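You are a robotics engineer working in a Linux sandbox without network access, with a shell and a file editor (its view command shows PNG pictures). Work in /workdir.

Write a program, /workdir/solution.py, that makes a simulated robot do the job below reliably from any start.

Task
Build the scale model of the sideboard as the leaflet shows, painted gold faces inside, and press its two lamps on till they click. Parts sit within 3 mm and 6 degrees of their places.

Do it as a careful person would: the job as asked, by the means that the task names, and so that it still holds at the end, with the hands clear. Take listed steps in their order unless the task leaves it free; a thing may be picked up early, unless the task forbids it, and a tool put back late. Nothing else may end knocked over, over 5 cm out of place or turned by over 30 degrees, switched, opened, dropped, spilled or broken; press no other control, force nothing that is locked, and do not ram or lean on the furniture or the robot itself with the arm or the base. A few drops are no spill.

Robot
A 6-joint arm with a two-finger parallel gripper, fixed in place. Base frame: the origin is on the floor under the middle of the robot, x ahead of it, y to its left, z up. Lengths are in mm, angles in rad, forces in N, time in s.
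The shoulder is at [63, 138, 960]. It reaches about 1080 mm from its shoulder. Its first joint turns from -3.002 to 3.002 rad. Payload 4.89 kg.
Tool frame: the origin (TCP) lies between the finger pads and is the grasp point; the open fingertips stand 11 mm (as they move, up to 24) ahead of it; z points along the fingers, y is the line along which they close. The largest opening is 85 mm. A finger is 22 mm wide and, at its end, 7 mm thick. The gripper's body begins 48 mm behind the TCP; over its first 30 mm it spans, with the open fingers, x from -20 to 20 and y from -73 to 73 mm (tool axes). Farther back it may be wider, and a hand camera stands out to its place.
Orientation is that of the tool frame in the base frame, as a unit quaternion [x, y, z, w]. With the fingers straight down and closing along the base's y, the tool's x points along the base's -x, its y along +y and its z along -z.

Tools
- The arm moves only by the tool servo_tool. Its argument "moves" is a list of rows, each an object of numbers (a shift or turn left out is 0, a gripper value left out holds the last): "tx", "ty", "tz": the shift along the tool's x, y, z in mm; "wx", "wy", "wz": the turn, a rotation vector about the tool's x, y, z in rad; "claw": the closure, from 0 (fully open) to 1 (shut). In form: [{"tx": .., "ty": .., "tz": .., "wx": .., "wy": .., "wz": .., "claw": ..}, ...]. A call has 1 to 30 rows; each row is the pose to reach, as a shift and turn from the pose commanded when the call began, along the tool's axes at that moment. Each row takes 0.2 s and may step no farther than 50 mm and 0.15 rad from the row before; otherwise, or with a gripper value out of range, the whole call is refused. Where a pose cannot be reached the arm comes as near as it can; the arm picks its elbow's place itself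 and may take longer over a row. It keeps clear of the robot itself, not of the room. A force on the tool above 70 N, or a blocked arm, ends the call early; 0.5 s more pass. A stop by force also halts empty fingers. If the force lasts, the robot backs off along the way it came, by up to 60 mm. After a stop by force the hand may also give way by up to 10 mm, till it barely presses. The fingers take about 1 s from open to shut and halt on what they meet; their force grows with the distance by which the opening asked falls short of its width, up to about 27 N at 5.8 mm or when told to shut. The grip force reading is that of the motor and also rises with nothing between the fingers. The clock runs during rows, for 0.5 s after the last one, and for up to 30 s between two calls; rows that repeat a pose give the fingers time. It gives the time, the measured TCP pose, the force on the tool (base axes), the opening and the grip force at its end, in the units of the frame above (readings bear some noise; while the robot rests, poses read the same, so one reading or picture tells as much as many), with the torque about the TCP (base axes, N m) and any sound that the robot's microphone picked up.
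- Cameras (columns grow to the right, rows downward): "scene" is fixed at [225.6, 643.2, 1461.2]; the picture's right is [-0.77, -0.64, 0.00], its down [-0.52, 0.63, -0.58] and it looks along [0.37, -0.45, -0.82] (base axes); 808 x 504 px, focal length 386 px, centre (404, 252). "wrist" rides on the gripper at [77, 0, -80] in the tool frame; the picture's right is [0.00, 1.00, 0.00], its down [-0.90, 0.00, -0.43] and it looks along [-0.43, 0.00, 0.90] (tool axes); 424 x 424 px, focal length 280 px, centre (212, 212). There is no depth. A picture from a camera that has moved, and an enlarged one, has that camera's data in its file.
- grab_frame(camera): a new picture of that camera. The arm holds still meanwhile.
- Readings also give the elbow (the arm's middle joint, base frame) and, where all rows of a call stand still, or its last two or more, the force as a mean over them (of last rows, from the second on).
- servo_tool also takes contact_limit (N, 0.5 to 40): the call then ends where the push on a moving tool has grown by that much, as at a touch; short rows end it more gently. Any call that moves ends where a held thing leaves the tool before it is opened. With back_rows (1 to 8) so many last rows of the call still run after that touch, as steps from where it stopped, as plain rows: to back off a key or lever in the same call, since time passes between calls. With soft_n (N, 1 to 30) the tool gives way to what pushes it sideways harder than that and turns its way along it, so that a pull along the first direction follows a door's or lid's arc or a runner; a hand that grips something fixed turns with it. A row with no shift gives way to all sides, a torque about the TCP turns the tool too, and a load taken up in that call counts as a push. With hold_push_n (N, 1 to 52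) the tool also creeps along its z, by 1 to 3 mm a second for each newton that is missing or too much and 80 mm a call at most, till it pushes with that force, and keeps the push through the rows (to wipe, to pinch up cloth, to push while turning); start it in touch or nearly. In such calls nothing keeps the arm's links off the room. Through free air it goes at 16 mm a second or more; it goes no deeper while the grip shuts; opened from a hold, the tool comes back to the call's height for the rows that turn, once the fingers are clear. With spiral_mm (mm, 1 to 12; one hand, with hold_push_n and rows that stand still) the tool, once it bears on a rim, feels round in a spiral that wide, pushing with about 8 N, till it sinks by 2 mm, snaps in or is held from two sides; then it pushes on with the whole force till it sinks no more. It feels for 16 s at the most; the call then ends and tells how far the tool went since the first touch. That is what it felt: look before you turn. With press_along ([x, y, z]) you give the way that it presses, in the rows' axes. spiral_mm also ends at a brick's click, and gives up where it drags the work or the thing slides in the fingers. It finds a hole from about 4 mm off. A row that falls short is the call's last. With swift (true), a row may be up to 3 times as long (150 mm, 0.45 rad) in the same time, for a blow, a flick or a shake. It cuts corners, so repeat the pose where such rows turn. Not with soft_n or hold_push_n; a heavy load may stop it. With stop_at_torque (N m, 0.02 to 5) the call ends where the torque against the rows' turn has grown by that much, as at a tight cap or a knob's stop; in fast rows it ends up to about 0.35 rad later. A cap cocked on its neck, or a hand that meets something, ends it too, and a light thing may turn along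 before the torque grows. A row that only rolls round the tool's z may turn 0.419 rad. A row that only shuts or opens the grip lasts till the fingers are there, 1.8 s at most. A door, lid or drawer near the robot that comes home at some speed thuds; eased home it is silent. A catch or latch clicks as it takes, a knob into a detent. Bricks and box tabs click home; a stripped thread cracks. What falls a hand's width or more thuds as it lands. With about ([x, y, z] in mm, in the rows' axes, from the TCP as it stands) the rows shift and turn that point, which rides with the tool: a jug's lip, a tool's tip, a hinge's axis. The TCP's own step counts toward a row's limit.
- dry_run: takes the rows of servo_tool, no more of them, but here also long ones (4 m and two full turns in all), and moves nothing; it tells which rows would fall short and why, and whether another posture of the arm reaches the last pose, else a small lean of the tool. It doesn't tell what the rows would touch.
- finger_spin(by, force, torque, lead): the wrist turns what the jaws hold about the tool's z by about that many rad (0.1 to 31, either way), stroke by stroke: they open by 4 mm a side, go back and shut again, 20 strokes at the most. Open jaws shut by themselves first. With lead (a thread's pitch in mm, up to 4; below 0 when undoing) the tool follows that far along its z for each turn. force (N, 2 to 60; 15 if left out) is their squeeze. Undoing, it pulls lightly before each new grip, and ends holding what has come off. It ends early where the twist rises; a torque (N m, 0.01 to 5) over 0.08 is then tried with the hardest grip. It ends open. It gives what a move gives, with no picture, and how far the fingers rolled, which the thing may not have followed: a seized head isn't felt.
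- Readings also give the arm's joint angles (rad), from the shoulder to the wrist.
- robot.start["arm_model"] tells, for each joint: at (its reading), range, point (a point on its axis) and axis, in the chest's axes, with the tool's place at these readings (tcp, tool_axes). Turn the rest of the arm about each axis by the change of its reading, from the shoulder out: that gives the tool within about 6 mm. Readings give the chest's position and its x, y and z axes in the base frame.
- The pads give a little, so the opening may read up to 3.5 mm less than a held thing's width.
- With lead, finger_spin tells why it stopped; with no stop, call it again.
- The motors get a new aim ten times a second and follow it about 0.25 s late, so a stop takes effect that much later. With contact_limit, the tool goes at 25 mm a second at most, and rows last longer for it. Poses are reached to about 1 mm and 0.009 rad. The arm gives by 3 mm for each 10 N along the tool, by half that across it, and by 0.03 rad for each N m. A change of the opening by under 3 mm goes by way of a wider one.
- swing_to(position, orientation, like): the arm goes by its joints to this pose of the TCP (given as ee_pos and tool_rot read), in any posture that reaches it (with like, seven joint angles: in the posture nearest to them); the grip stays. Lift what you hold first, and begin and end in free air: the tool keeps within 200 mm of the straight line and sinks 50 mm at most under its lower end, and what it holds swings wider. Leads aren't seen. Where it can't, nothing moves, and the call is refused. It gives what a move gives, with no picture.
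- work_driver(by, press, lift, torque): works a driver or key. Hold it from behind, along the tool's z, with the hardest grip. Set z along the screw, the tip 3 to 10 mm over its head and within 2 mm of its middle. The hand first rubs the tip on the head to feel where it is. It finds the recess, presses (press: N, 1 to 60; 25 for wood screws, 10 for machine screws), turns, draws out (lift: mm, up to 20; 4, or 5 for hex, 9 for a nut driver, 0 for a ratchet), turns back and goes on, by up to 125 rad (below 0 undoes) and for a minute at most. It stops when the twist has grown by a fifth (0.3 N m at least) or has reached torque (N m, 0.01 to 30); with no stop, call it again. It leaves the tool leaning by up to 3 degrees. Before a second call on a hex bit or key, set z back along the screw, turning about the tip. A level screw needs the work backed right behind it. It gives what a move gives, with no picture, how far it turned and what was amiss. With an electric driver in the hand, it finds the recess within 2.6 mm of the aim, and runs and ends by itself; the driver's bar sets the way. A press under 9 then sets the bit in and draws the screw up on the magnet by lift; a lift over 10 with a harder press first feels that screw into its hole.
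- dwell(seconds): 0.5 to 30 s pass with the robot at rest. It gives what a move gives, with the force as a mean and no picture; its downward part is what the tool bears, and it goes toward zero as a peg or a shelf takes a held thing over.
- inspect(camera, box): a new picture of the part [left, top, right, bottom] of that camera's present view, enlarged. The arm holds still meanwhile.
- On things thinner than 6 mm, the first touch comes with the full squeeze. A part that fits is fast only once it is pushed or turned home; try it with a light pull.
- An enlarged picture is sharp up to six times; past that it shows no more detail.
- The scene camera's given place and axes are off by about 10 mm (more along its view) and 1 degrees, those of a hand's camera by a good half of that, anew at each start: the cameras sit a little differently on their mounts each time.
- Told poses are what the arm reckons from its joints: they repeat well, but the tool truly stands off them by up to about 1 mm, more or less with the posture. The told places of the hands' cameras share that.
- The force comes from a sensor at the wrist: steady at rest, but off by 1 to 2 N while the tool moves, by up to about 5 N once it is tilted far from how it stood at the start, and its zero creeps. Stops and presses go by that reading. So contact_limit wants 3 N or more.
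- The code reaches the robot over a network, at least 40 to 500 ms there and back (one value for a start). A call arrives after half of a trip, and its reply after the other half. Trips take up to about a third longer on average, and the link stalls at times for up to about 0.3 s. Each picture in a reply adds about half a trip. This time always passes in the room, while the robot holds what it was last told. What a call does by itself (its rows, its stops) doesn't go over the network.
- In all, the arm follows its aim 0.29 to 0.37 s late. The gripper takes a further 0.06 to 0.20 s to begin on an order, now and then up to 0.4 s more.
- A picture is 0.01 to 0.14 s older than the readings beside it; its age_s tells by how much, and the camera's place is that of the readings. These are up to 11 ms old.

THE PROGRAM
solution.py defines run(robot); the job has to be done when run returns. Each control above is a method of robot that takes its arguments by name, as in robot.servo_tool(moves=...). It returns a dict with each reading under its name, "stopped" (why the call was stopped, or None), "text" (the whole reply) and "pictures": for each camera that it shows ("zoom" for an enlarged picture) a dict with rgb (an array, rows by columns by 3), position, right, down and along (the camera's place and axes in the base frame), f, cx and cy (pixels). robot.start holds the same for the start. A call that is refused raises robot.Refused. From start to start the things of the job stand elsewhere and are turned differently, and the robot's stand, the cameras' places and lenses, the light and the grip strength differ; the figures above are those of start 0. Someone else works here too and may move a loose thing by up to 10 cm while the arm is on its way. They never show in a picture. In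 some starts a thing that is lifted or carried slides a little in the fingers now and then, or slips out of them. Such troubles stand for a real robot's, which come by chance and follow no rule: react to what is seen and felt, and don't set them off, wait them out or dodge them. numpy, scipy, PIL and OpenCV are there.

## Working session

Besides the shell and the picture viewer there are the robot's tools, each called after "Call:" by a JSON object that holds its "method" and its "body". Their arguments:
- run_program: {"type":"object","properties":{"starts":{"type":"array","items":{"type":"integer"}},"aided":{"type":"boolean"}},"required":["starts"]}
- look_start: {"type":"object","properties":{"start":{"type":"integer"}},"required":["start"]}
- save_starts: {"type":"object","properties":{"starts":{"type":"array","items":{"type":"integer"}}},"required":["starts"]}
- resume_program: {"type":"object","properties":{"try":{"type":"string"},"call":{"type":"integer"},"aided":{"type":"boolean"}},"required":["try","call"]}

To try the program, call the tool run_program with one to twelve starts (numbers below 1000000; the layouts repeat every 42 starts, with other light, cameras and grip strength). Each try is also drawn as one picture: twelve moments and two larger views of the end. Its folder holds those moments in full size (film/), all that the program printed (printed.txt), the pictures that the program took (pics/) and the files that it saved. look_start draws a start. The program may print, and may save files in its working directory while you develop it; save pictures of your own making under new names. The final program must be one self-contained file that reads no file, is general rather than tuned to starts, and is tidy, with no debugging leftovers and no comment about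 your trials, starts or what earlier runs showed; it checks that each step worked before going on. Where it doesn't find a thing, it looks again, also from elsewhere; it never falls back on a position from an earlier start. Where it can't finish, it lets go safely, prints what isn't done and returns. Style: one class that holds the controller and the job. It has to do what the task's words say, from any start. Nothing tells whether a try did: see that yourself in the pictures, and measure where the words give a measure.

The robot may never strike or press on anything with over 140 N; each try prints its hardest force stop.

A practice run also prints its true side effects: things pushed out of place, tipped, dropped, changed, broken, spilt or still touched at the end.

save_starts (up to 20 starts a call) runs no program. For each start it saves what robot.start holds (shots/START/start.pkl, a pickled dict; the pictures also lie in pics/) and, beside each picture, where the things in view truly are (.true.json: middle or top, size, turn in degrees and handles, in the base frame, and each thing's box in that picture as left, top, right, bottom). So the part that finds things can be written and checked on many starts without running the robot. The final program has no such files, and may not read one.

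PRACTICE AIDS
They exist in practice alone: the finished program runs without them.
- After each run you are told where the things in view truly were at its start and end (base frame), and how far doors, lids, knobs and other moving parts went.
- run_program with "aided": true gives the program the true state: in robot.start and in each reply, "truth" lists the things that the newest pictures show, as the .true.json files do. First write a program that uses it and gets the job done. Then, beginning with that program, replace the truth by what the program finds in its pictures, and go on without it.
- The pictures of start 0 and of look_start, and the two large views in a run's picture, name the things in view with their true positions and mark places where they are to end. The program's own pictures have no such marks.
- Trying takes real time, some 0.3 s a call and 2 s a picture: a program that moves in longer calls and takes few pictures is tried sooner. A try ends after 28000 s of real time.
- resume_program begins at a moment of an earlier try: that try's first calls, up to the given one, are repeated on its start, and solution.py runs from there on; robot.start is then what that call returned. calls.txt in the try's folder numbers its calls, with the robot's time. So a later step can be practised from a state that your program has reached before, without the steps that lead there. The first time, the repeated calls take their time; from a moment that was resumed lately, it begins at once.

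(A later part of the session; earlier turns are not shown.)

```bash
cd /workdir; ls runs | tail -15; grep -n "touch\|felt" runs/046_start138/detail.txt | head -60
```

```text
045_start134
045_start96
045_start98
046_start126
046_start127
046_start128
046_start129
046_start130
046_start131
046_start132
046_start133
046_start135
046_start136
046_start137
046_start138
203: touch #363 -2.7 [-0.5, 0.1, 1.0]
204: felt shelf False
213: touch #376 -2.8 [-0.7, 0.0, 1.0]
214: felt shelf False
233: touch #415 -3.2 [-0.4, 0.3, 1.3]
234: felt shelf False
243: touch #428 -3.0 [-1.3, 0.3, 1.0]
244: felt shelf False
261: touch #463 -2.6 [-0.7, 0.0, 1.4]
262: felt shelf False
271: touch #476 -3.3 [-0.6, -0.1, 0.9]
272: felt shelf False
289: touch #511 -6.0 [-0.7, -0.1, 0.4]
290: felt shelf False
299: touch #524 -6.0 [-0.8, -0.3, 0.5]
300: felt shelf False
313: touch #547 -6.0 [-1.0, 0.0, 0.3]
314: felt shelf False
323: touch #560 -6.0 [-0.8, 0.0, 0.1]
324: felt shelf False
341: touch #596 -2.8 [-0.9, 0.4, 1.2]
342: felt shelf False
351: touch #609 -2.9 [-0.9, 0.0, 0.9]
352: felt shelf False
371: touch #649 -3.2 [-1.0, 0.2, 1.2]
372: felt shelf False
381: touch #662 -2.9 [-0.6, -0.1, 1.2]
382: felt shelf False
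399: touch #698 -3.0 [-0.7, -0.2, 1.0]
400: felt shelf False
409: touch #711 -3.1 [-0.6, 0.0, 1.0]
410: felt shelf False
429: touch #751 -2.7 [-1.1, -0.2, 1.0]
430: felt shelf False
439: touch #764 -2.8 [-1.0, 0.0, 1.0]
440: felt shelf False
457: touch #800 -2.8 [-1.2, 0.1, 0.8]
458: felt shelf False
467: touch #813 -3.0 [-0.5, 0.2, 1.0]
468: felt shelf False
```

```bash
cd /workdir; cat src/h_hands.py
```

```text
    # ------------------------------------------------------------------ taking and placing

    def confirm(self, part, spread):
        """Measures a part, if it shows from where the hand stands, and makes sure that it has not been moved."""
        seen_at, view = part.pose, self.shoot(self.around(part, 15))
        if len(self.seen_edges(view, part)[0]) < 45:
            return
        if self.fit([part], [view], (spread, spread, 0.05, 0.05, 0.05, 0.7 * spread)) < 0.36:
            part.pose, part.sure = seen_at, False
            raise Trouble(f"the {part.kind} is no longer where it was")

    def take(self, part, hold):
        """Goes over a part, looks whether it is still there, grips it and lifts it."""
        near = hold.approach @ shift(z=-STAND_OFF)
        part.failed_holds.append(hold)
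        overs = [shift(z=z) @ part.pose @ near for z in (70, 45, 20, 0)]
        self.travel(next(pose for pose in overs if self.reach_margin(pose) >= 0), hold.opening)
        self.confirm(part, 6)
        part.sure = False
        if self.feel(part.pose @ near, 5):
            raise Trouble(f"something is in the way to the {part.kind}")
        self.confirm(part, 2)
        goal, part.taken_from = part.pose @ hold.approach, part.pose
        self.feel(goal, 5)
        if np.linalg.norm(self.tool[:3, 3] - goal[:3, 3]) < 3.5:
            if hold.approach is not hold.pose:
                self.slide(shift(z=45) @ self.tool, 4, width=0)
            self.set_width(0)
        if abs(self.width - hold.width) > 3:
            self.let_go(hold)
            self.give_up_place(part)
            raise Trouble(f"the fingers missed the {part.kind}")
        view = self.shoot(self.around(part, 15))
        self.held, self.hold, self.fumbles, part.dead_ends = part, part.failed_holds.pop(), 0, []
        self.square_grasp(inv(self.tool) @ part.pose if hold.approach is hold.pose else inv(hold.pose))
        self.measure_grasp(view, 2, 0.05, 0.05)
        if any(self.feel(pose, 15) for pose in self.way_up(part)):
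            self.let_go(hold)
            part.failed_holds.append(hold)
            raise Trouble(f"the {part.kind} is caught")

    def give_up_place(self, part):
        """Notes that the fingers found nothing to work on; from the second time on, the part may be anywhere."""
        part.dead_ends.append(self.middle(part))
        part.sure, part.lost = False, len(part.dead_ends) > 1

    def way_up(self, part):
        """The tool's poses that lift the gripped part, first drawing it out from under whatever hangs over it."""
        boxes, skin = self.boxes_of(self.others(part, self.bench)), apply(part.pose, self.skin(SHAPES[part.kind], 3))
        skin, sky = skin[self.distance(skin, boxes) > 0.5], self.tool[:3, 3] + 1e6 * Z
        asides = [length * apply(turn(Z, yaw) @ frame(np.zeros(3), self.base.pose[:3, 0], Z), X)
                  for length in (8, 20, 35, 55) for yaw in range(0, 360, 45)]
        if self.hidden(sky, skin, boxes, 2.0).any():
            for aside in asides:
                if (not self.hidden(sky, skin + aside, boxes, 0.0).any()
                        and all(self.distance(skin + share * aside, boxes).min() > 0 for share in (0.25, 0.5, 0.75))):
                    return [shift(*aside + z * Z) @ self.tool for z in (1, 35)]
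        return [shift(z=35) @ self.tool]

    def square_grasp(self, grasp):
        """Sets the held part's pose in the tool frame, squarely between the pads."""
        twist = to_twist(grasp @ self.hold.pose) * [1, 0, 1, 0, 1, 0]
        if self.held.kind == "lamp":
            axis = inv(self.hold.pose)[:3, 2], grasp[:3, 2]
            twist[4] = np.arctan2(np.cross(*axis)[1], axis[0] @ axis[1])
            foot = apply(turn(Y, np.degrees(twist[4])), inv(self.hold.pose)[:3, 3])
            twist[:3] = (grasp[:3, 3] - foot) * [1, 0, 1]
        self.grasp = from_twist(twist) @ inv(self.hold.pose)
        self.set_tool(self.tool)

    def measure_grasp(self, view, across, down, tilt):
        """Fits the held part, which may have slid this far across and down between the pads, and tilted."""
        level = np.cross(self.tool[:3, 1], Z)
        about = frame(self.tool[:3, 3], level, np.cross(level, self.tool[:3, 1]))
        far = np.array([across, 0.3, down, 0.05, tilt, 0.05])
        score = self.track([self.held], view, np.minimum(far, [0.5, 1, 1.5, 1, 3, 1]), far, about)
        self.square_grasp(inv(self.tool) @ self.held.pose)
        self.upright_in_hand = self.tool[2, :3]
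        return score

    def watch_grasp(self, slip):
        """Looks how the held part sits now. It slides downward, whichever way that was in the hand.

        A panel seen edge on shows little but how far it slid.
        """
        view = self.shoot(self.around(self.held, 15))
        if self.held.kind in PANELS and self.hold.width < 10:
            self.measure_grasp(view, 0.05, slip, 0.05)
        else:
            across = 0.5 + slip * np.linalg.norm(self.upright_in_hand - self.tool[2, :3])
            self.measure_grasp(view, min(across, slip), slip, 1.5 * slip)

    def aim(self, pose):
        """Brings the held part to a pose as exactly as the arm can; tells whether the way was free."""
        for _ in range(3):
            if self.feel(pose @ inv(self.grasp), 5):
                return False
            self.watch_grasp(9)
            if (np.abs((inv(pose) @ self.held.pose)[:3, 3]) < [0.6, 0.6, 2]).all():
                break
        return True

    def let_go(self, hold):
        self.held = None
        self.set_width(hold.opening)
        self.feel(self.tool @ shift(z=-STAND_OFF), 12)

    def push_down(self, force, poses=None, **options):
        down = list(map(float, -self.tool[2, :3]))
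        self.send(poses or [self.tool] * 6, hold_push_n=force, press_along=down, **options)

    def push_home(self, part, goal, hole):
        """Lowers the held part to its goal and tells whether it is in.

        A tab that meets the rim of its slot feels round for it; a lamp that is on its peg is pressed till it clicks.
        """
        def height():
            return part.pose[2, 3] - goal[2, 3]

        clicks, lamp = self.clicks, hole and part.kind == "lamp"
        self.feel(shift(z=-height() - (3 if lamp else 0.5)) @ self.tool, 6)
        if lamp and self.clicks == clicks and height() < 5.5:
            self.push_down(18)
            self.watch_grasp(9)
        elif hole and not lamp and height() > (7 if part.kind == "top" else 3):
            self.push_down(10, spiral_mm=3.5)
        return self.clicks > clicks or -5 < height() < (4 if lamp else 7)

    def peg_offset(self, seat):
        """Looks where the top stands now, and tells how far aside of a lamp's seat its peg is."""
        top = self.of_kind("top")[0]
        self.track([top], self.shoot(), (0.8, 0.8, 0.05, 0.05, 0.05, 0.3), TOP_PLAY)
        return min(apply(top.pose, spots((-PEG_X, PEG_X), 0, 0)) - seat[:3, 3], key=np.linalg.norm)[:2]

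    def draw_top_back(self, seat):
        """The loose panels let the top stand aside; the held lamp, once on its peg, draws it back."""
        way = shift(*(seat - self.held.pose)[:2, 3])
        if np.linalg.norm(way[:3, 3]) > 2:
            self.feel(way @ self.tool, 5)
            self.of_kind("top")[0].pose = way @ self.of_kind("top")[0].pose

    def bring_in(self, part, goal, entries, hole):
        """Takes the held part by its entries to its goal and tells whether it got there; else it backs out again."""
        if not self.aim(goal @ entries[0]):
            raise Trouble(f"something is in the way of the {part.kind}")
        way_back = [self.tool]
        for entry in entries[1:]:
            if self.feel(goal @ entry @ inv(self.grasp), 6):
                break
            way_back.insert(0, self.tool)
        else:
            aimed = not hole or len(entries) == 1 or self.aim(goal @ entries[-1])
            if aimed and self.push_home(part, goal, hole):
                return True
        for pose in way_back:
            self.feel(pose, 15)
        return False

    def put(self, part, target):
        """Carries the held part to a target, feels it in and lets go."""
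        def go_over():
            self.travel(shift(z=30) @ thing.pose @ place @ entries[0] @ inv(self.grasp))
            self.watch_grasp(14)

        thing, place, entries = target
        go_over()
        if thing is self.base and not self.follow_base(self.shoot()):
            self.find_model()
            go_over()
        hole = part.kind != "shelf" and thing is not self.bench and place[2, 2] > 0.9
        goal, lamp = thing.pose @ place, hole and part.kind == "lamp"
        for aside in np.array([(0, 0), (1, 0), (-1, 0), (0, -1), (0, 1)]):
            aimed = shift(*self.peg_offset(goal)) @ goal @ shift(*1.5 * aside) if lamp else goal @ shift(*aside)
            if self.bring_in(part, aimed, entries, hole):
                if lamp:
                    self.draw_top_back(goal)
                return self.let_go(self.hold)
        raise Trouble(f"the {part.kind} does not go in")

    def lower_to_bench(self):
        """Takes the held part, as it is held, to a free spot well inside the bench and lowers it till it touches."""
        part, bench = self.held, self.bench.pose[2, 3]
        boxes, cloud = self.boxes_of(self.others(part, self.bench)), self.loaded_cloud(self.hold.opening)
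        drop = bench - apply(self.tool, cloud[0])[:, 2].min()
        for spot in sorted(self.bare_spots, key=lambda spot: 0.2 * np.linalg.norm(spot - self.middle(part))
                           - min(self.depth_in_bench(spot), 60)):
            tool = shift(*(spot - self.middle(part))[:2], drop + 1) @ self.tool
            over = shift(z=35) @ tool
            if self.reach_margin(tool, over) > 0 and self.clearance(tool, cloud, boxes) > 25:
                self.travel(over)
                return self.feel(shift(z=-8) @ tool, 5)
        raise Trouble(f"there is no room to put the {part.kind} down")

    def set_down(self):
        self.lower_to_bench()
        self.let_go(self.hold)

    def regrip(self):
        """Stands a pinched panel on the bench, lets it settle between the loosened pads and grips it anew."""
        self.lower_to_bench()
        self.grasp = inv(self.hold.pose)
        self.set_width(11)
        self.feel(shift(z=self.bench.pose[2, 3] + TAB - self.held.pose[2, 3]) @ self.tool, 6)
        self.set_width(0)
        self.measure_grasp(self.shoot(self.around(self.held, 15)), 12, 0.05, 0.05)
        self.feel(shift(z=35) @ self.tool, 15)

    # ------------------------------------------------------------------ working with the fingertips

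    @staticmethod
    def tip_poses(point, heading):
        """Tool poses with the shut fingertips' lowest edge on a point, square to a heading, the most upright first."""
        pads = np.concatenate([corners_of(*pad) for pad in hand_boxes(0)[:2]])
        leans = [(0, 0)] + list(itertools.product((15, 28, 40, 50), range(0, 360, 30)))
        for (lean, side), roll in itertools.product(leans, range(0, 360, 90)):
            tool = frame(np.zeros(3), heading, -Z) @ turn(apply(turn(Z, side), Y), lean) @ turn(Z, roll)
            tips = apply(tool, pads)
            yield shift(*point - tips[tips[:, 2] < tips[:, 2].min() + 0.1].mean(0)) @ tool

    def fingertips_on(self, part, aside, way):
        """The tool pose with the shut fingertips on a part, aside from its middle, and room to go along a way."""
        skin = apply(part.pose, self.skin(SHAPES[part.kind], 3))
        point = self.middle(part) + aside
        point[2] = skin[np.linalg.norm(skin[:, :2] - point[:2], axis=1) < 13, 2].max()
        boxes, own, cloud = self.boxes_of(self.others(part)), self.boxes_of([part]), self.hand_cloud(0)
        headings = (apply(turn(Z, yaw), self.outward(point)) for yaw in range(0, 90, 15))
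        for tool in itertools.chain.from_iterable(zip(*(self.tip_poses(point, heading) for heading in headings))):
            for _ in range(5):
                tool = shift(z=-self.distance(apply(tool, cloud[0]), own).min()) @ tool
            tools = [tool, shift(z=40) @ tool, shift(*way) @ tool]
            if self.reach_margin(*tools) > 0 and all(self.clearance(probe, cloud, boxes) > 2 for probe in tools):
                return tool
        return None

    def touch(self, tool):
        """Lowers the shut fingertips to a pose and a little past it; returns how far above it they came to rest."""
        self.travel(shift(z=40) @ tool, 0)
        self.feel(shift(z=-6) @ tool, 4)
        return self.tool[2, 3] - tool[2, 3]

    def feel_seated(self, part, seat):
        """Feels at both ends whether a part stands as high as it does in its seat, and presses what stands proud."""
        part.pose, lamp = self.base.pose @ seat, part.kind == "lamp"
        for share in (0,) if lamp else (-0.5, 0.5):
            tool = self.fingertips_on(part, share * SHAPES[part.kind][0][1][0] * part.pose[:3, 0], np.zeros(3))
            if tool is None:
                continue
            proud = self.touch(tool)
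            if -2.5 < proud < 8 and (lamp or proud > 1.5):
                self.push_down(35 if lamp else 10)
                proud = self.touch(tool)
            self.feel(shift(z=30) @ self.tool, 15)
            if abs(proud) > 2.5:
                return False
        return True

    def free_ways(self, part):
        """The shifts by which a part can slide, first those that end roomy, near and in easy reach.

        A part that leans on something low can ride up on it.
        """
        boxes = self.boxes_of(self.others(part, self.bench))
        skin = apply(part.pose, self.skin(SHAPES[part.kind], 3)) + 2.5 * Z
        skin, ways = skin[self.distance(skin, boxes) > 0], []
        face = part.pose[:3, 1 if part.kind in PANELS else 2]
        for heading in (apply(turn(Z, yaw), X) for yaw in range(0, 360, 15)):
            slope = max(0, -heading @ face / face[2]) if abs(face[2]) > 0.8 else 0
            for length in range(15, 181, 15):
                rides = (length * heading + rise * Z for rise in np.arange(0, min(slope * length, RACK) + 1, 2))
                way = next((way for way in rides if self.distance(skin + way, boxes).min() > -0.8), None)
                if way is None or self.depth_in_bench(self.middle(part) + way) < -10:
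                    break
                ways.append(way)
        return sorted(ways, key=lambda way: 0.12 * np.linalg.norm(way) - self.distance(skin + way, boxes).mean()
                      + 0.3 * max(0, np.linalg.norm((self.middle(part) + way - SHOULDER)[:2]) - 830))

    def fingertips_behind(self, part, way):
        """The tool pose with the shut fingertips just behind a part, and room to push it along a way.

        Fingers that point along the way would ride up on the part.
        """
        axes = frame(self.middle(part), way, Z)
        x, y, z = apply(inv(axes) @ part.pose, self.skin(SHAPES[part.kind], 2.5)).T
        rear = x[abs(y) < 8].min()
        heights = z[(abs(y) < 8) & (x < rear + 4)]
        boxes, own, cloud = self.boxes_of(self.others(part)), self.boxes_of([part]), self.hand_cloud(0)
        levels = np.arange(heights.min() + 1.2, heights.max() - 2, max(1.5, np.ptp(heights) / 4))
        tools = [tool for tool in self.tip_poses(axes[:3, 3], way) if tool[:3, 2] @ unit(way) < 0.05]
        for tool, level in itertools.product(tools, levels):
            tool = shift(*(rear - 10) * unit(way) + level * Z) @ tool
            for _ in range(8):
                if self.clearance(tool, cloud, own) < 2.5:
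                    tool = shift(*-2.5 * unit(way)) @ tool
            probes = [tool, shift(z=40) @ tool] + self.between(tool, shift(*way) @ tool, 12)[::-1]
            if (all(self.clearance(probe, cloud, boxes) > 1 for probe in probes) and self.reach_margin(*probes) > 0
                    and min(self.clearance(shift(z=rise) @ tool, cloud, own) for rise in (0, 8, 20)) > 2):
                return tool
        return None

    def shove(self, part, way):
        """Pushes a part along a way with the fingertips behind it; tells whether there was room for them."""
        tool = self.fingertips_behind(part, way)
        if tool is None:
            return False
        touches = (shift(*run_up * unit(way)) @ tool for run_up in np.arange(2, 15, 0.3))
        touch = next((pose for pose in touches
                      if self.clearance(pose, self.hand_cloud(0), self.boxes_of([part])) < 0), tool)
        self.travel(shift(z=40) @ tool, 0)
        self.shoot()  # A picture comes with the hand's exact place.
        if not self.feel(tool, 4) or self.tool[2, 3] < tool[2, 3] + 2:
            self.feel(shift(*way) @ touch, 4)
            part.pose = shift(*unit(way) * max(0, (self.tool - touch)[:3, 3] @ unit(way))) @ part.pose
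            self.feel(shift(*-4 * unit(way)) @ self.tool, 6)
        return True

    def drag(self, part, way):
        """Draws a part along a way under the fingertips, which slip on it; tells whether there was room for them."""
        tool = self.fingertips_on(part, -way / 5, way)
        if tool is None:
            return False
        if abs(self.touch(tool)) > 4:
            self.give_up_place(part)
            raise Trouble(f"the {part.kind} does not lie as it seemed to")
        self.push_down(6)
        self.push_down(6, self.between(self.tool, shift(*way) @ self.tool, 3))
        part.pose = shift(*0.5 * way) @ part.pose
        return True

    def nudge(self, part, seat):
        """Slides a part that cannot be gripped where it lies towards where it can be."""
        @functools.cache
        def helps(index):
            with self.imagined(part, shift(*ways[index]) @ part.pose):
                return self.plan(part, seat) is not None

        start, part.sure = self.middle(part), False
        in_vain = [way for place, way in part.nudges if np.linalg.norm(place - start) < 5]
        ways = [way for way in self.free_ways(part) if all(unit(way) @ tried < 0.85 for tried in in_vain)][:72]
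        ways = ways[::1 + len(ways) // 30]
        for choosy, (slide, longest) in itertools.product((True, False), ((self.shove, 70), (self.drag, 45))):
            for index, way in enumerate(ways):
                heading = unit(way * [1, 1, 0])
                if helps(index) == choosy and slide(part, heading * min(np.linalg.norm(way) + 2, longest)):
                    part.nudges.append((start, heading))
                    return self.feel(shift(z=30) @ self.tool, 15)
        self.give_up_place(part)
        raise Trouble(f"the fingers cannot get at the {part.kind}")

    def depth_in_bench(self, point):
        """How far a point lies inside the part of the bench that is known to be well away from its edge."""
        safe = np.array(self.bare_spots + [thing.pose[:3, 3] for thing in self.of_kind("base", *RACKS)])[:, :2]
        return cv2.pointPolygonTest(cv2.convexHull(safe.astype(np.float32)), tuple(map(float, point[:2])), True)
```

```bash
cd /workdir; sed -n 1,262p runs/046_start138/detail.txt | cut -c1-210 | grep -n "touch\|felt\|put\|home\|check\|Trouble\|study\|calib\|base" | head -80; ls runs/046_start138 | head -30
```

```text
19:mount [ 0.9 0.5 -18.7 0.1 -0.2 -0.5] base [605. 519.8 739.3] 201
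34: base v17 True 0.27 [-0. -0. -0.]
35: base v18 True 0.27 [-0. -0. -0.]
36: base v19 True 0.27 [-0. -0. -0.]
39: study v19 divider True 0.71 [435.6 -37.9 7.1 -126.4 88.4] true-est [-0.1 0.9 -0.1] tilt 88/88
40:divider #42 ((49.0), ([0. , 18.9, 38.4]), (-0.85), 4.2, 'base')
45: base v24 True 0.81 [-0. 0. -0.]
47: home divider #59 True [-0. 0. -0.5 -0.2 0.2 -0.2]
48: base v26 True 0.89 [-0. 0. 0.]
50:end panel #64 (5, ([0. , 0. , 64.4]), (-1.0), 0.0, 'base')
55: base v31 True 0.79 [0. 0.1 -0.]
57: home end panel #82 True [0. -0.3 -0.1 0.1 0. -0.2]
58: base v33 True 0.82 [0.1 0.1 -0.]
60:end panel #86 (5, ([2.1, 0. , 64.2]), (-0.99), 1.1, 'base')
65: base v38 True 0.91 [-0.1 -0.3 -0.]
68: home end panel #107 False [-0.2 -0.6 15.6 0. -0.1 -0.]
72: home end panel #115 False [1.3 0.5 13.6 0.1 -0.7 -0.2]
76: home end panel #124 False [-0.9 -0.4 12.3 0. 0.3 -0.1]
80: home end panel #132 False [0.5 0.4 11.3 -0.1 -0.1 0.]
84: home end panel #141 False [0.2 0.2 14.6 -0.2 0. 0.]
93: base v58 True 0.26 [-0. 0. -0.]
94: base v59 True 0.26 [-0. 0. -0.]
95: base v60 True 0.26 [-0. 0. -0.]
98: study v60 end panel True 0.72 [155.3 -111.2 11.5 109.6 98.4] true-est [-0.3 -0.6 0.1] tilt 98/98
99:end panel #165 ((49.0), ([ 0., -19., 35.]), (-0.83), 4.2, 'base')
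109: base v68 True 0.24 [-0. 0. -0.]
110: base v69 True 0.24 [-0. 0. -0.]
111: base v70 True 0.24 [-0. 0. -0.]
114: study v70 end panel True 0.73 [153.5 -106.9 11.5 113.3 98.6] true-est [-0.1 -0.6 0.3] tilt 98/99
115:end panel #189 ((49.0), ([ 0., -19., 35.]), (-0.83), 4.2, 'base')
120: base v75 True 0.77 [-0. -0.2 -0.]
125: home end panel #210 True [0.5 2.6 -0.8 0.2 -0.2 0.6]
126: base v79 True 0.88 [-0.1 -0.2 0.]
128:shelf #215 (45, ([0. , 0. , 15.5]), (-1.0), -9.8, 'base')
138: base v87 True 0.72 [0. 0. 0.]
139: base v88 True 0.72 [0. 0. 0.]
140: base v89 True 0.72 [0. 0. 0.]
143: study v89 shelf True 0.72 [212.2 -42.2 9.8 -70.7 15.5] true-est [0.4 0. 0.4] tilt 14/16
144:shelf #241 (45, ([0. , 0. , 22.8]), (-0.96), 1.2, 'base')
148: base v92 True 0.72 [0. 0. 0.]
149: base v93 True 0.72 [0. 0. 0.]
150: base v94 True 0.72 [0. 0. 0.]
153: study v94 shelf True 0.76 [213.9 -41.1 8.9 -73. 15.4] true-est [1. 0.5 1.2] tilt 15/15
154:shelf #259 (45, ([13.8, 0. , 24.6]), (-0.96), 4.7, 'base')
161: base v101 True 0.73 [0. 0. 0.]
162: base v102 True 0.73 [0. 0. 0.]
163: base v103 True 0.73 [0. 0. 0.]
166: study v103 shelf True 0.73 [228.5 -34.5 12.8 -68.7 15.7] true-est [0.5 0.2 1.5] tilt 15/16
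167:shelf #284 (45, ([20. , 0. , 22.8]), (-0.96), 3.2, 'base')
174: base v110 True 0.76 [0. 0. 0.]
175: base v111 True 0.76 [0. 0. 0.]
176: base v112 True 0.76 [0. 0. 0.]
179: study v112 shelf True 0.72 [226.6 -33.2 11.9 -69.8 11.9] true-est [0.9 -0.5 1.4] tilt 15/12
180:shelf #309 (45, ([0. , 0. , 22.8]), (-0.98), 1.2, 'base')
187: base v119 True 0.75 [0. 0. 0.]
188: base v120 True 0.75 [0. 0. 0.]
189: base v121 True 0.75 [0. 0. 0.]
192: study v121 shelf True 0.76 [214.5 -37.4 8.9 109.5 15.] true-est [-0.4 -0.1 1.4] tilt 14/15
193:shelf #333 (45, ([6.2, 0. , 24.6]), (-0.96), 2.7, 'base')
198: base v126 True 0.81 [0.1 0.2 -0.1]
201: home shelf #355 True [-0.2 0.2 -0.8 -0.2 -0. 0.2]
202: base v129 True 0.74 [-0.1 0.2 -0.]
203: touch #363 -2.7 [-0.5, 0.1, 1.0]
204: felt shelf False
206: base v130 True 0.91 [0. 0. 0.]
207: base v131 True 0.91 [0. 0. 0.]
208: base v132 True 0.9 [0. -0. 0.]
211: study v132 shelf True 0.68 [-59.8 1. 75.4 0.7 1.] true-est [-3.8 -0.5 2.8] tilt 0/1
212: base v133 True 0.75 [-0.1 0.1 -0.]
213: touch #376 -2.8 [-0.7, 0.0, 1.0]
214: felt shelf False
216: base v134 True 0.9 [-0. 0.1 -0.]
217: base v135 True 0.9 [0.1 -0.1 0.]
218: base v136 True 0.89 [0.1 0. 0.]
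221: study v136 shelf True 0.71 [-63.9 0.4 77.1 0.5 1.1] true-est [0.3 -0.2 1.1] tilt 0/1
222:shelf #384 (45, ([0. , 0. , 15.5]), (-1.0), -9.8, 'base')
227: base v141 True 0.66 [0. 0. 0.]
231: home shelf #407 True [-0.4 -0.5 -0.8 -0. 0.2 -0.1]
232: base v145 True 0.76 [-0. 0.1 -0.]
233: touch #415 -3.2 [-0.4, 0.3, 1.3]
calls.txt
detail.txt
film
film.png
log.pkl
pics
printed.txt
solution.py
v013_doorrack.jpg
v015_endrack.jpg
v016_backrack.jpg
v019_studydivider.jpg
v020_predivider.jpg
v021_predivider.jpg
v022_aimdivider.jpg
v023_aimdivider.jpg
v025_aimdivider.jpg
v026_checkdivider.jpg
v027_preendpanel.jpg
v028_preendpanel.jpg
v029_aimendpanel.jpg
v030_aimendpanel.jpg
v032_aimendpanel.jpg
v033_checkendpanel.jpg
v034_preendpanel.jpg
v035_preendpanel.jpg
v036_aimendpanel.jpg
v037_aimendpanel.jpg
v039_aimendpanel.jpg
v040_aimendpanel.jpg
```

```bash
cd /workdir; cat src/i_job.py; cat src/a_model.py
```

```text
    # ------------------------------------------------------------------ the job

    def misfit(self, part, seat):
        """How far a part is from its seat: sideways and upward in mm, and turned in degrees."""
        offset = inv(self.base.pose @ seat) @ part.pose
        turns = [np.linalg.norm(to_twist(turn(Z, spin) @ offset)[3:]) for spin in SPINS.get(part.kind, (0,))]
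        angle = np.arccos(min(offset[2, 2], 1)) if part.kind == "lamp" else min(turns)
        middle = apply(offset, SHAPES[part.kind][0][0][:3, 3]) - SHAPES[part.kind][0][0][:3, 3]
        return np.linalg.norm(middle[:2]), middle[2], np.degrees(angle)

    def check(self, step):
        """Tells whether a part sits in its place, the right way round: by its click, by sight or else by touch."""
        part = step.part
        part.pose = self.base.pose @ step.seat
        if part.kind == "lamp" and self.clicks > step.clicks:
            return True
        heading = apply(turn(Z, 55 * (part.kind in ("divider", "end panel"))), self.base.pose[:3, 1])
        self.go_to_see(self.middle(part), 170 + SHAPES[part.kind][0][1][0], heading, 42, part)
        view = self.look(self.around(part, 25))
        part.pose = self.base.pose @ step.seat
        score = self.track([part], view, (0.8, 0.8, 0.6, 2, 2, 1), (1.5, 1.5, 8, 3, 3, 2))
        aside, up, angle = self.misfit(part, step.seat)
        if score < 0.3 or (part.kind in PANELS and self.likeness(part, [view]) < 0.6):
            return False
        if part.kind == "top" and aside > 1.5 + step.tries / 20:
            return False
        plain = part.kind not in ("shelf", "lamp") and score > 0.5 and aside < 2.6 and abs(up) < 2 and angle < 4.5
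        return plain or self.feel_seated(part, step.seat)

    def review(self):
        """Feels whether the parts put in so far are still in place, and reopens the steps of those that are not."""
        for step in self.steps:
            if step.done and not self.feel_seated(step.part, step.seat):
                self.built = [thing for thing in self.built if thing is not step.part]
                step.done = step.part.sure = False

    def move_part(self, step):
        """Takes a step's part to its seat, or one move nearer to it."""
        part = step.part
        if self.held and self.fumbles > 1:
            return self.set_down()
        if self.held and self.hold.width < 10 and part.pose[2, 2] > 0.99:
            self.regrip()
        x, y, z = apply(inv(self.base.pose), self.middle(part))
        step.meddled |= not self.held and abs(x) < 150 and abs(y) < 55 and z > DECK
        move = self.plan(part, step.seat)
        if move is None:
            return self.set_down() if self.held else self.nudge(part, step.seat)
        hold, target = move
        step.checks = 0
        if not self.held:
            self.take(part, hold)
        self.put(part, target)

    def advance(self, step):
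        """Does the next thing that a step needs."""
        if step.part is None:
            loose = [part for part in self.of_kind(step.kind) if all(part is not other.part for other in self.steps)]
            step.part = min(loose, key=lambda part: np.linalg.norm((part.pose - self.base.pose @ step.seat)[:3, 3]))
            step.clicks = self.clicks
        part = step.part
        at_seat = not self.held and not part.lost and (np.abs(self.misfit(part, step.seat)) < [15, 20, 30]).all()
        if at_seat and step.checks < (2 if part.sure else 1):
            part.sure = False
            part.sure = self.check(step)
            step.checks += 1
            if part.sure:
                part.pose = self.base.pose @ step.seat
                self.built.append(part)
                step.done = True
                if step.meddled and part.kind not in ("top", "lamp"):
                    self.review()
        elif self.held or part.sure:
            self.move_part(step)
        else:
            self.locate(part)

    def build(self):
        """Works through the leaflet; a step that goes wrong is taken up from how things then are."""
        while step := next((step for step in self.steps if not step.done), None):
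            step.tries += 1
            if step.tries > 60 or step.failures > 14:
                raise Trouble(f"the {step.kind} could not be put in its place")
            try:
                self.advance(step)
            except Trouble as trouble:
                print(f"{trouble}; trying again")
                step.failures += trouble.weight
                self.fumbles += 1
                with contextlib.suppress(Trouble):
                    self.feel(shift(z=30) @ self.tool, 15)

    def square_top(self):
        """Looks whether the top and its lamps lean to the front or back on the loose panels, and pushes them square."""
        steps, ends = [step for step in self.steps if step.kind in ("top", "lamp")], spots((-PEG_X, PEG_X), 0, 0)
        top = steps[0].part
        for attempt in range(8):
            self.go_to_see(self.middle(self.base), 380, self.base.pose[:3, 1], 20, floor=260)
            view = self.look(self.around(top, 70))
            self.move_model(self.sight_base(view)[1])
            for step in steps:
                step.part.pose = self.base.pose @ step.seat
            self.fit([step.part for step in steps], [view], TOP_PLAY, tries=3200)
            leans = apply(inv(self.base.pose) @ top.pose, ends)[:, 1]
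            if np.abs(leans).max() < 1.6 or abs(leans.mean()) < 0.6:
                return
            self.shove(top, -(leans.mean() + 0.25 * attempt * np.sign(leans.mean())) * self.base.pose[:3, 1])
            self.feel(shift(z=30) @ self.tool, 15)
        raise Trouble("the top does not stay square")

    def withdraw(self):
        """Puts down what the hand still holds and takes the hand well clear."""
        with contextlib.suppress(Trouble):
            if self.held:
                self.set_down()
        with contextlib.suppress(Trouble):
            if self.base:
                self.go_to_see(apply(self.base.pose, [0, -60, 0]), 420, tilt=20, floor=300)

    def run(self):
        try:
            self.survey()
            self.build()
            self.square_top()
            print("The sideboard is built.")
        except Trouble as trouble:
            print(f"Stopped: {trouble}. Not done:", ", ".join(step.kind for step in self.steps if not step.done))
        self.withdraw()


def run(robot):
    SideboardBuilder(robot).run()
"""Builds the scale model of the sideboard from its kit, in the leaflet's order.

Poses are 4 x 4 matrices in the robot's base frame; lengths are in mm. Every thing is a
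few boxes. The same boxes serve to find it in the pictures and to keep the hand clear of it.
"""
import contextlib
import functools
import itertools
from types import SimpleNamespace

import cv2
import numpy as np
from scipy.ndimage import gaussian_filter1d
from scipy.optimize import least_squares
from scipy.spatial.transform import Rotation

X, Y, Z = np.eye(3)


def unit(v):
    return v / np.linalg.norm(v, axis=-1, keepdims=True)


def shift(x=0.0, y=0.0, z=0.0):
    pose = np.eye(4)
    pose[:3, 3] = x, y, z
    return pose


def turn(axis, degrees):
    pose = np.eye(4)
    pose[:3, :3] = Rotation.from_rotvec(np.radians(degrees) * axis).as_matrix()
    return pose


def frame(origin, x, z):
    """The pose with this origin and z axis whose x axis is nearest to x."""
    z = unit(z)
    x = unit(x - z * (x @ z))
    return np.vstack([np.column_stack([x, np.cross(z, x), z, origin]), [0, 0, 0, 1]])


def from_twist(twist):
    """The pose of a shift (mm) and a rotation vector (rad)."""
    pose = shift(*twist[:3])
    pose[:3, :3] = Rotation.from_rotvec(twist[3:]).as_matrix()
    return pose


def to_twist(pose):
    return np.r_[pose[:3, 3], Rotation.from_matrix(pose[:3, :3]).as_rotvec()]


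def inv(pose):
    return np.linalg.inv(pose)


def apply(pose, points):
    return np.asarray(points, float) @ pose[:3, :3].T + pose[:3, 3]


def box(xs, ys, zs, pose=np.eye(4)):
    """A box as (pose of its middle, half sizes). A single number stands for -n to n."""
    low, high = np.array([sorted((-s, s) if np.isscalar(s) else s) for s in (xs, ys, zs)], float).T
    return pose @ shift(*(low + high) / 2), (high - low) / 2


def drum(radius, zs):
    """An upright cylinder made of boxes."""
    return [box(0.98 * radius, 0.26 * radius, zs, turn(Z, a)) for a in range(0, 180, 30)]


def panel(width, tab):
    """A panel standing on its shoulder, tab below, gold face to +y."""
    return [box(width / 2, 2.5, (0, PANEL_HEIGHT)), box(tab / 2, 2.5, (-TAB, 0))]


def polygon(corners):
    corners = np.array(corners, float)
    return list(zip(corners, np.roll(corners, -1, 0)))


def rectangle(x, y, half_x, half_y, z):
    return polygon([(x + i * half_x, y + j * half_y, z) for i, j in ((-1, -1), (1, -1), (1, 1), (-1, 1))])


def circle(radius, z, x=0.0, sides=36):
    return polygon([(x + radius * np.cos(a), radius * np.sin(a), z) for a in np.arange(sides) * 2 * np.pi / sides])


def flanks(*profile):
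    """The two sides of a round thing with these radii and heights, as seen from its x axis."""
    return [line for side in (1, -1) for line in polygon([(0, side * radius, z) for radius, z in profile])[:-1]]


def corners_of(pose, half):
    return apply(pose, half * np.array(list(itertools.product((-1, 1), repeat=3))))


def edges_of(boxes):
    pairs = [(i, i + bit) for i in range(8) for bit in (1, 2, 4) if not i & bit]
    return [(corners[i], corners[j]) for corners in itertools.starmap(corners_of, boxes) for i, j in pairs]


# ---- the kit
BENCH_HEIGHT = 740.0
DECK, PANEL_HEIGHT, TAB, LEDGE, RACK = 52.0, 62.0, 10.0, 26.0, 16.0
END_X, SIDE_Y, PEG_X, DOOR_XS = 125.4, 27.4, 92.0, (-96.3, -32.1, 32.1, 96.3)
LIP, PEG, SHADE, SHADE_TOP = 9.0, 7.0, 22.0, 88.0
DOORS = ("left door", "right door")
PANELS = ("divider", "end panel", "back panel") + DOORS
RACKS = ("door rack", "shelf board", "end rack", "back rack")
LEAFLET_LEAN = turn(X, -29.5)
SHAPES = {
    "base": [box(131.5, 33.5, (DECK - 12, DECK)), box(150, 55, (0, 15)), box(105, 25, (15, DECK - 12))],
    "divider": panel(49, 34) + [box(21, 7.5, (LEDGE - 5, LEDGE))],
    "end panel": panel(49, 34) + [box(21, (2.5, 7.5), (LEDGE - 5, LEDGE))],
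    "back panel": panel(256, 200),
    "left door": panel(63, 48) + [box((16, 27), (-4.5, -2.5), (55, 58.7))],
    "right door": panel(63, 48) + [box((-27, -16), (-4.5, -2.5), (55, 58.7))],
    "shelf": [box(59.5, 22.5, (0, 5))],
    "top": [box(129, 30, (0, 5)), box(122, 24, (-LIP, 0))]
           + [box((x - 2.3, x + 2.3), 2.3, (5, 5 + PEG)) for x in (-PEG_X, PEG_X)],
    "lamp": drum(SHADE, (60, SHADE_TOP)) + drum(10, (0, 10)) + [box(3.5, 3.5, (10, 60))],
    "door rack": [box(105, 59.5, (0, RACK))],
    "end rack": [box(84.5, 35, (0, RACK))],
    "back rack": [box(134, 18, (0, RACK))],
    "shelf board": [box(89, 64.5, (0, 6)), box((-56, -34), 45, (6, 15)), box((34, 56), 45, (6, 15))],
    "leaflet": [box(210, (0, 2), (0, 303), LEAFLET_LEAN), box(210, (105, 185), (0, 180))],
    "bench": [box(2000, 2000, (-100, 0))],
}
LINES = {kind: edges_of(boxes) for kind, boxes in SHAPES.items()} | {
    "base": rectangle(0, 0, 150, 55, 15) + rectangle(0, 0, 131.5, 33.5, DECK)
            + rectangle(-62.75, 0, 59.15, 23.6, DECK + 0.3) + rectangle(62.75, 0, 59.15, 23.6, DECK + 0.3),
    "shelf board": edges_of(SHAPES["shelf board"][:1]),
    "leaflet": polygon(apply(LEAFLET_LEAN, [(-210, 0, 0), (210, 0, 0), (210, 0, 303), (-210, 0, 303)])),
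    "top": edges_of(SHAPES["top"][:2])
           + [line for x in (-PEG_X, PEG_X) for line in circle(1.25, 5 + PEG, x, 24) + circle(2.5, 5, x, 16)],
    "lamp": circle(SHADE, SHADE_TOP) + circle(SHADE, 60) + circle(10, 0)
            + flanks((SHADE, 60), (SHADE, SHADE_TOP)) + flanks((10, 0), (10.3, 10), (5.2, 27), (5.2, 32), (8, 54)),
}
# What each rack holds (None is an empty slot), and its slots' places and turns.
RACK_SLOTS = {"door rack": (2 * DOORS, [(33, -40, 0), (-65, -40, 0), (-33, 40, 0), (65, 40, 0)]),
              "end rack": (("end panel", "end panel", None), [(-62.5, 0, 90), (0, 0, 90), (62.5, 0, 90)]),
              "back rack": (("back panel",), [(0, 0, 0)])}


def spots(xs, ys, zs):
    return np.array(list(itertools.product(*(np.atleast_1d(s) for s in (xs, ys, zs)))), float)


def faces(width, outside):
    """A panel's paints: gold inside, another outside, and the bare tab."""
    xs, zs = np.linspace(-0.35, 0.35, 5) * width, (8, 14, 34, 42, 48)
    tab = [("wood", side * Y, spots(0.6 * xs, side * 2.5, (-4, -6))) for side in (1, -1)]
    return [("gold", Y, spots(xs, 2.5, zs)), (outside, -Y, spots(xs, -2.5, zs))] + tab


def lying(width, *paints):
    """How a panel shows from above when it lies on one face or the other."""
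    return [(paint, width, PANEL_HEIGHT, 10, turn(X, side) @ shift(0, -np.sign(side) * 2.5, -PANEL_HEIGHT / 2))
            for paint, side in zip(paints, (90, -90))]


# The paints on each thing: which way each faces, and spots that show it.
PAINTS = {
    "divider": faces(49, "gold"),
    "end panel": faces(49, "green"),
    "back panel": faces(256, "green"),
    "left door": faces(63, "green") + [("warm", -Y, spots((18, 20, 21.5, 23, 25), -4.5, 57))],
    "right door": faces(63, "green") + [("warm", -Y, spots((-18, -20, -21.5, -23, -25), -4.5, 57))],
    "shelf": [("gold", side * Z, spots(np.linspace(-50, 50, 7), (-15, 0, 15), 2.5 + 2.5 * side)) for side in (1, -1)],
    "top": [("sheen", Z, spots(np.linspace(-120, 120, 9), (-20, 20), 5)),
            ("warm", -Z, spots(np.linspace(-110, 110, 9), (-15, 15), -LIP))],
    "lamp": [("linen", side * Z, spots((-12, 0, 12), (-12, 12), 74 + 14 * side)) for side in (1, -1)]
            + [("linen", side, SHADE * side + spots(0, 0, (66, 74, 82))) for side in (X, Y, -X, -Y)],
}
# How each thing shows from above: a patch's paint, length, breadth and height, and the thing's pose from it.
PATCHES = {
    "base": [("warm on green", 244, 47, DECK, shift(z=-DECK))],
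    "door rack": [("coloured", 210, 119, RACK, shift(z=-RACK))],
    "end rack": [("coloured", 169, 70, RACK, shift(z=-RACK))],
    "back rack": [("coloured", 268, 50, RACK, shift(0, -7, -RACK))],
    "shelf board": [("coloured", 178, 129, 6, shift(z=-6))],
    "shelf": [("gold", 119, 45, 20, shift(z=-5))],
    "top": [("sheen", 258, 60, LIP + 5, shift(z=-5))],
    "lamp": [("cream", 39, 39, SHADE_TOP, shift(z=-SHADE_TOP))],
    "divider": lying(49, "gold"),
    "end panel": lying(49, "gold", "sheen"),
    "back panel": lying(256, "gold", "sheen"),
    "left door": lying(63, "gold", "sheen"),
    "right door": lying(63, "gold", "sheen"),
}
# The leaflet's steps: each part and its place on the base, whose front is to -y.
STEPS = [("divider", shift(0, 0, DECK) @ turn(Z, 90))]
STEPS += [("end panel", shift(side * END_X, 0, DECK) @ turn(Z, side * 90)) for side in (-1, 1)]
STEPS += [("shelf", shift(side * END_X / 2, 0, DECK + LEDGE)) for side in (-1, 1)]
STEPS += [("back panel", shift(0, SIDE_Y, DECK) @ turn(Z, 180))]
STEPS += [(kind, shift(x, -SIDE_Y, DECK)) for first, kind in enumerate(DOORS) for x in DOOR_XS[first::2]]
STEPS += [("top", shift(0, 0, DECK + PANEL_HEIGHT))]
STEPS += [("lamp", shift(x, 0, DECK + PANEL_HEIGHT + 5.5)) for x in (PEG_X, -PEG_X)]
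# The way by which a part comes in, as poses from its place; the first is where the hand takes aim.
FROM_OUTSIDE = [shift(0, -8, TAB + 6), shift(0, -0.4, TAB + 6)]
ENTRIES = {"divider": [shift(z=TAB + 5)], "end panel": [shift(z=TAB + 5)], "back panel": FROM_OUTSIDE,
           "left door": FROM_OUTSIDE, "right door": FROM_OUTSIDE, "top": [shift(z=LIP + 5)], "lamp": [shift(z=PEG + 4)],
           "shelf": [shift(z=z) @ turn(Y, tilt) for z, tilt in ((60, 18), (23, 18), (16.5, 12), (10, 6), (4, 0))]}
# The turns about its upright axis that leave a part as it was.
SPINS = {"divider": (0, 180), "shelf": (0, 180), "top": (0, 180), "lamp": tuple(range(0, 360, 45))}
# How far (degrees) a part is tipped from upright in each way that it rests on the bench; a ledge props a panel up.
RESTING_TILTS = {kind: (90, -90) for kind in PANELS} | {"divider": (98, -98), "end panel": (90, -98), "lamp": (0, 78.6)}
# The back panel lying on the model with its top edge over the front, where a finger can get under it.
PERCHES = [shift(0, 11, DECK + PANEL_HEIGHT + 2.5) @ turn(X, 90) @ turn(Z, spin) for spin in (0, 180)]
# How far off a rough guess of a part's pose may be: three shifts (mm) and three turns (degrees).
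ANY_WAY = (10, 10, 9, 10, 7, 10)
# The same for the model, as long as nothing has moved it.
UNMOVED = (0.6, 0.6, 0.05, 0.01, 0.01, 0.3)
# The same for the top on its loose panels.
TOP_PLAY = (6, 7, 0.05, 0.05, 0.05, 1.5)


@functools.cache
def outline(kind):
    """Points along the edges that pictures show of a thing, and the edges' directions there."""
    starts, ends = np.array(LINES[kind]).transpose(1, 0, 2)
    lengths = np.linalg.norm(ends - starts, axis=1)
    counts = np.maximum(np.ceil(lengths * 400 / lengths.sum()), np.clip(lengths // 1.6, 1, 3)).astype(int)
    index = np.repeat(np.arange(len(counts)), counts)
    along = np.concatenate([(np.arange(count) + 0.5) / count for count in counts])
    return starts[index] + along[:, None] * (ends - starts)[index], unit(ends - starts)[index]


# ---- the robot
SHOULDER = np.array([60.0, 0.0, 960.0])
UPPER_ARM, FOREARM, SIDE_OFFSET, WRIST_OFFSET, HAND_LENGTH = 425.0, 392.0, 127.0, 100.0, 242.0
JOINT_LOW = np.array([-2.8, -1.0, 0.3, -0.6, 0.68, -2.95])
JOINT_HIGH = np.array([2.8, 1.7, 2.65, 4.3, 2.46, 2.95])
OPEN, STAND_OFF = 85.3, 42.0
CAMERA_MOUNT = frame([77.0, 0.0, -79.5], Y, np.array([-0.4303, 0.0, 0.9027]))


def finger_tip(width):
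    """How far the fingertips stand ahead of the TCP at this opening."""
    return np.sqrt(57.5 ** 2 - (width / 2 - 5.7) ** 2) - 33.0


def hand_boxes(width):
    """The hand in the tool frame: first the two pads and their backs, then the rest."""
    h, tip = width / 2, finger_tip(width)
    pairs = [(11, (h, h + 7.5), (tip - 38, tip)),
             (7, (h + 7.5, h + 14), (tip - 42, tip - 6.5)),
             (13.5, (h, h + 33), (tip - 60, tip - 39)),
             (19.5, (min(h + 2, 10), max(h + 34, 58)), (-70, tip - 58)),
             (13.5, (10, 72), (-95, -62))]
    boxes = [box(x, (side * y[0], side * y[1]), z) for x, y, z in pairs for side in (-1, 1)]
    return boxes + [box(20, 43, (-105, -48)), box(36, 36, (-200, -100)), box((-56, -32), 14, (-124, -83)),
                    box((36, 72), 8, (-128, -104)), box((63, 104), 18, (-124, -78))]


@functools.cache
def holds(kind):
    """The ways to grip a part, the cheapest first.

    Each has the part's width there, the tool's pose in the part's frame while it holds the part and while it
    comes to it, and the opening that it comes with. Only an exact one is good enough to fit the part with.
    """
    def hold(width, pose, cost):
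        return SimpleNamespace(width=width, pose=pose, approach=pose, opening=width + 12, cost=cost, exact=True)

    def by_middle(width, point, across, lean, short=0):
        """The pads' middle is on the point, or stops this far short of it."""
        pose = frame(point, np.cross(across, -Z), -Z) @ turn(Y, lean)
        return hold(width, pose @ shift(z=11 - finger_tip(width) - short), abs(lean) / 8 + short / 2)

    def by_corner(width, point, across, along, lean, inward, cost):
        """The fingertips reach inward as far as the point."""
        pose = frame(point, np.cross(across, along), along) @ turn(Y, lean)
        aside = -11 * np.sign(round(pose[:3, 0] @ inward, 6))
        return hold(width, pose @ shift(aside, 0, -finger_tip(width)), cost)

    def askew(span, middle, across, inward, lean, skew):
        """Across a flat part that lies aslant, with the fingertips level with its lower edge."""
        sine, cosine = np.abs(turn(X, skew)[2, 1:3])
        across, inward = apply(turn(X, skew), [across, inward])
        way = by_corner(span * cosine + 5 * sine, middle + (span / 2 * sine + 1.5) * inward, across, inward, lean,
                        inward, 9 + abs(lean) / 15 + abs(skew) / 15)
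        way.exact = False
        return way

    ways, signs, pinch = [], (1, -1), (PANEL_HEIGHT - 11) * Z
    if kind == "back panel":
        ways += [by_middle(5, pinch - side * 30 * X, side * Y, lean) for side in signs for lean in (27, 20)]
        for side, skew in itertools.product(signs, (35, -35)):
            scoop = by_middle(5, pinch, side * Y, 0)
            scoop.approach = shift(z=52) @ turn(X, skew) @ shift(z=-52) @ scoop.pose
            scoop.opening, scoop.cost, scoop.exact = 34, 12, False
            ways.append(scoop)
    elif kind in PANELS:
        ways += [by_middle(5, pinch, side * Y, lean) for side in signs for lean in (0, 9, -9, 18, -18, 27, -27)]
        for side, way, lean, height, past in itertools.product(
                signs, signs, (38, 44, 50, 57, 65, 78, 90, 105, 120, 140), (36, 48, 24), (2.5, 0.8, -0.8)):
            inward, cost = side * way * Y, 6 + abs(height - 36) / 10 - 0.7 * past
            ways.append(by_corner(2 * SHAPES[kind][0][1][0], (2.5 + past) * inward + height * Z, side * X, -Z,
                                  way * lean, inward, cost))
    if kind in PANELS:
        span, middle = PANEL_HEIGHT + TAB, (PANEL_HEIGHT - TAB) / 2 * Z
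        for side, inward, lean in itertools.product((Z, -Z), (Y, -Y), (0, 15, -15, 35, -35, 55, -55)):
            ways += [by_corner(span, middle + (2.5 + past) * inward, side, inward, lean, inward,
                               7 + abs(lean) / 15 - past / 2) for past in (5, 2, -0.8)]
            if abs(lean) < 40:
                ways += [askew(span, middle, side, inward, lean, skew) for skew in (8, -8, 16, -16, 24, -24)]
    if kind == "shelf":
        ways += [by_corner(45, [x, 0, -past], side * Y, -Z, lean, -Z, abs(lean) / 8 + abs(x) / 10 - 1.5 * past)
                 for side in signs for lean in (0, 12, -12, 22, -22) for x in (0, 20, -20) for past in (6.5, 3, -0.8)]
        ways += [askew(45, 2.5 * Z, side * Y, -Z, lean, way * skew)
                 for side in signs for way in signs for lean in (0, 25, -25) for skew in (10, 20, 30, 40)]
    if kind == "top":
        ways += [by_corner(60, [-side * x, 0, -past], side * Y, -Z, 0, -Z, abs(x - 32) / 16 - 1.5 * past)
                 for side in signs for x in (32, 0, 60) for past in (5, -0.8)]
        ways += [askew(60, 2.5 * Z, side * Y, -Z, 0, skew) for side in signs for skew in (15, -15, 28, -28)]
    if kind == "lamp":
        leans = ((0, 0), (12, 0), (25, 0), (45, 5), (60, 5), (80, 5), (100, 5), (125, 12), (140, 12))
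        ways += [by_middle(2 * SHADE, (SHADE_TOP - 14) * Z, apply(turn(Z, spin), Y), side * lean, short)
                 for spin in range(0, 360, 15) for side in signs for lean, short in leans]
    return sorted(ways, key=lambda way: way.cost)


class Trouble(Exception):
    """A step did not work out. The weight tells how much patience that uses up."""

    def __init__(self, message, weight=1):
        super().__init__(message)
        self.weight = weight
```

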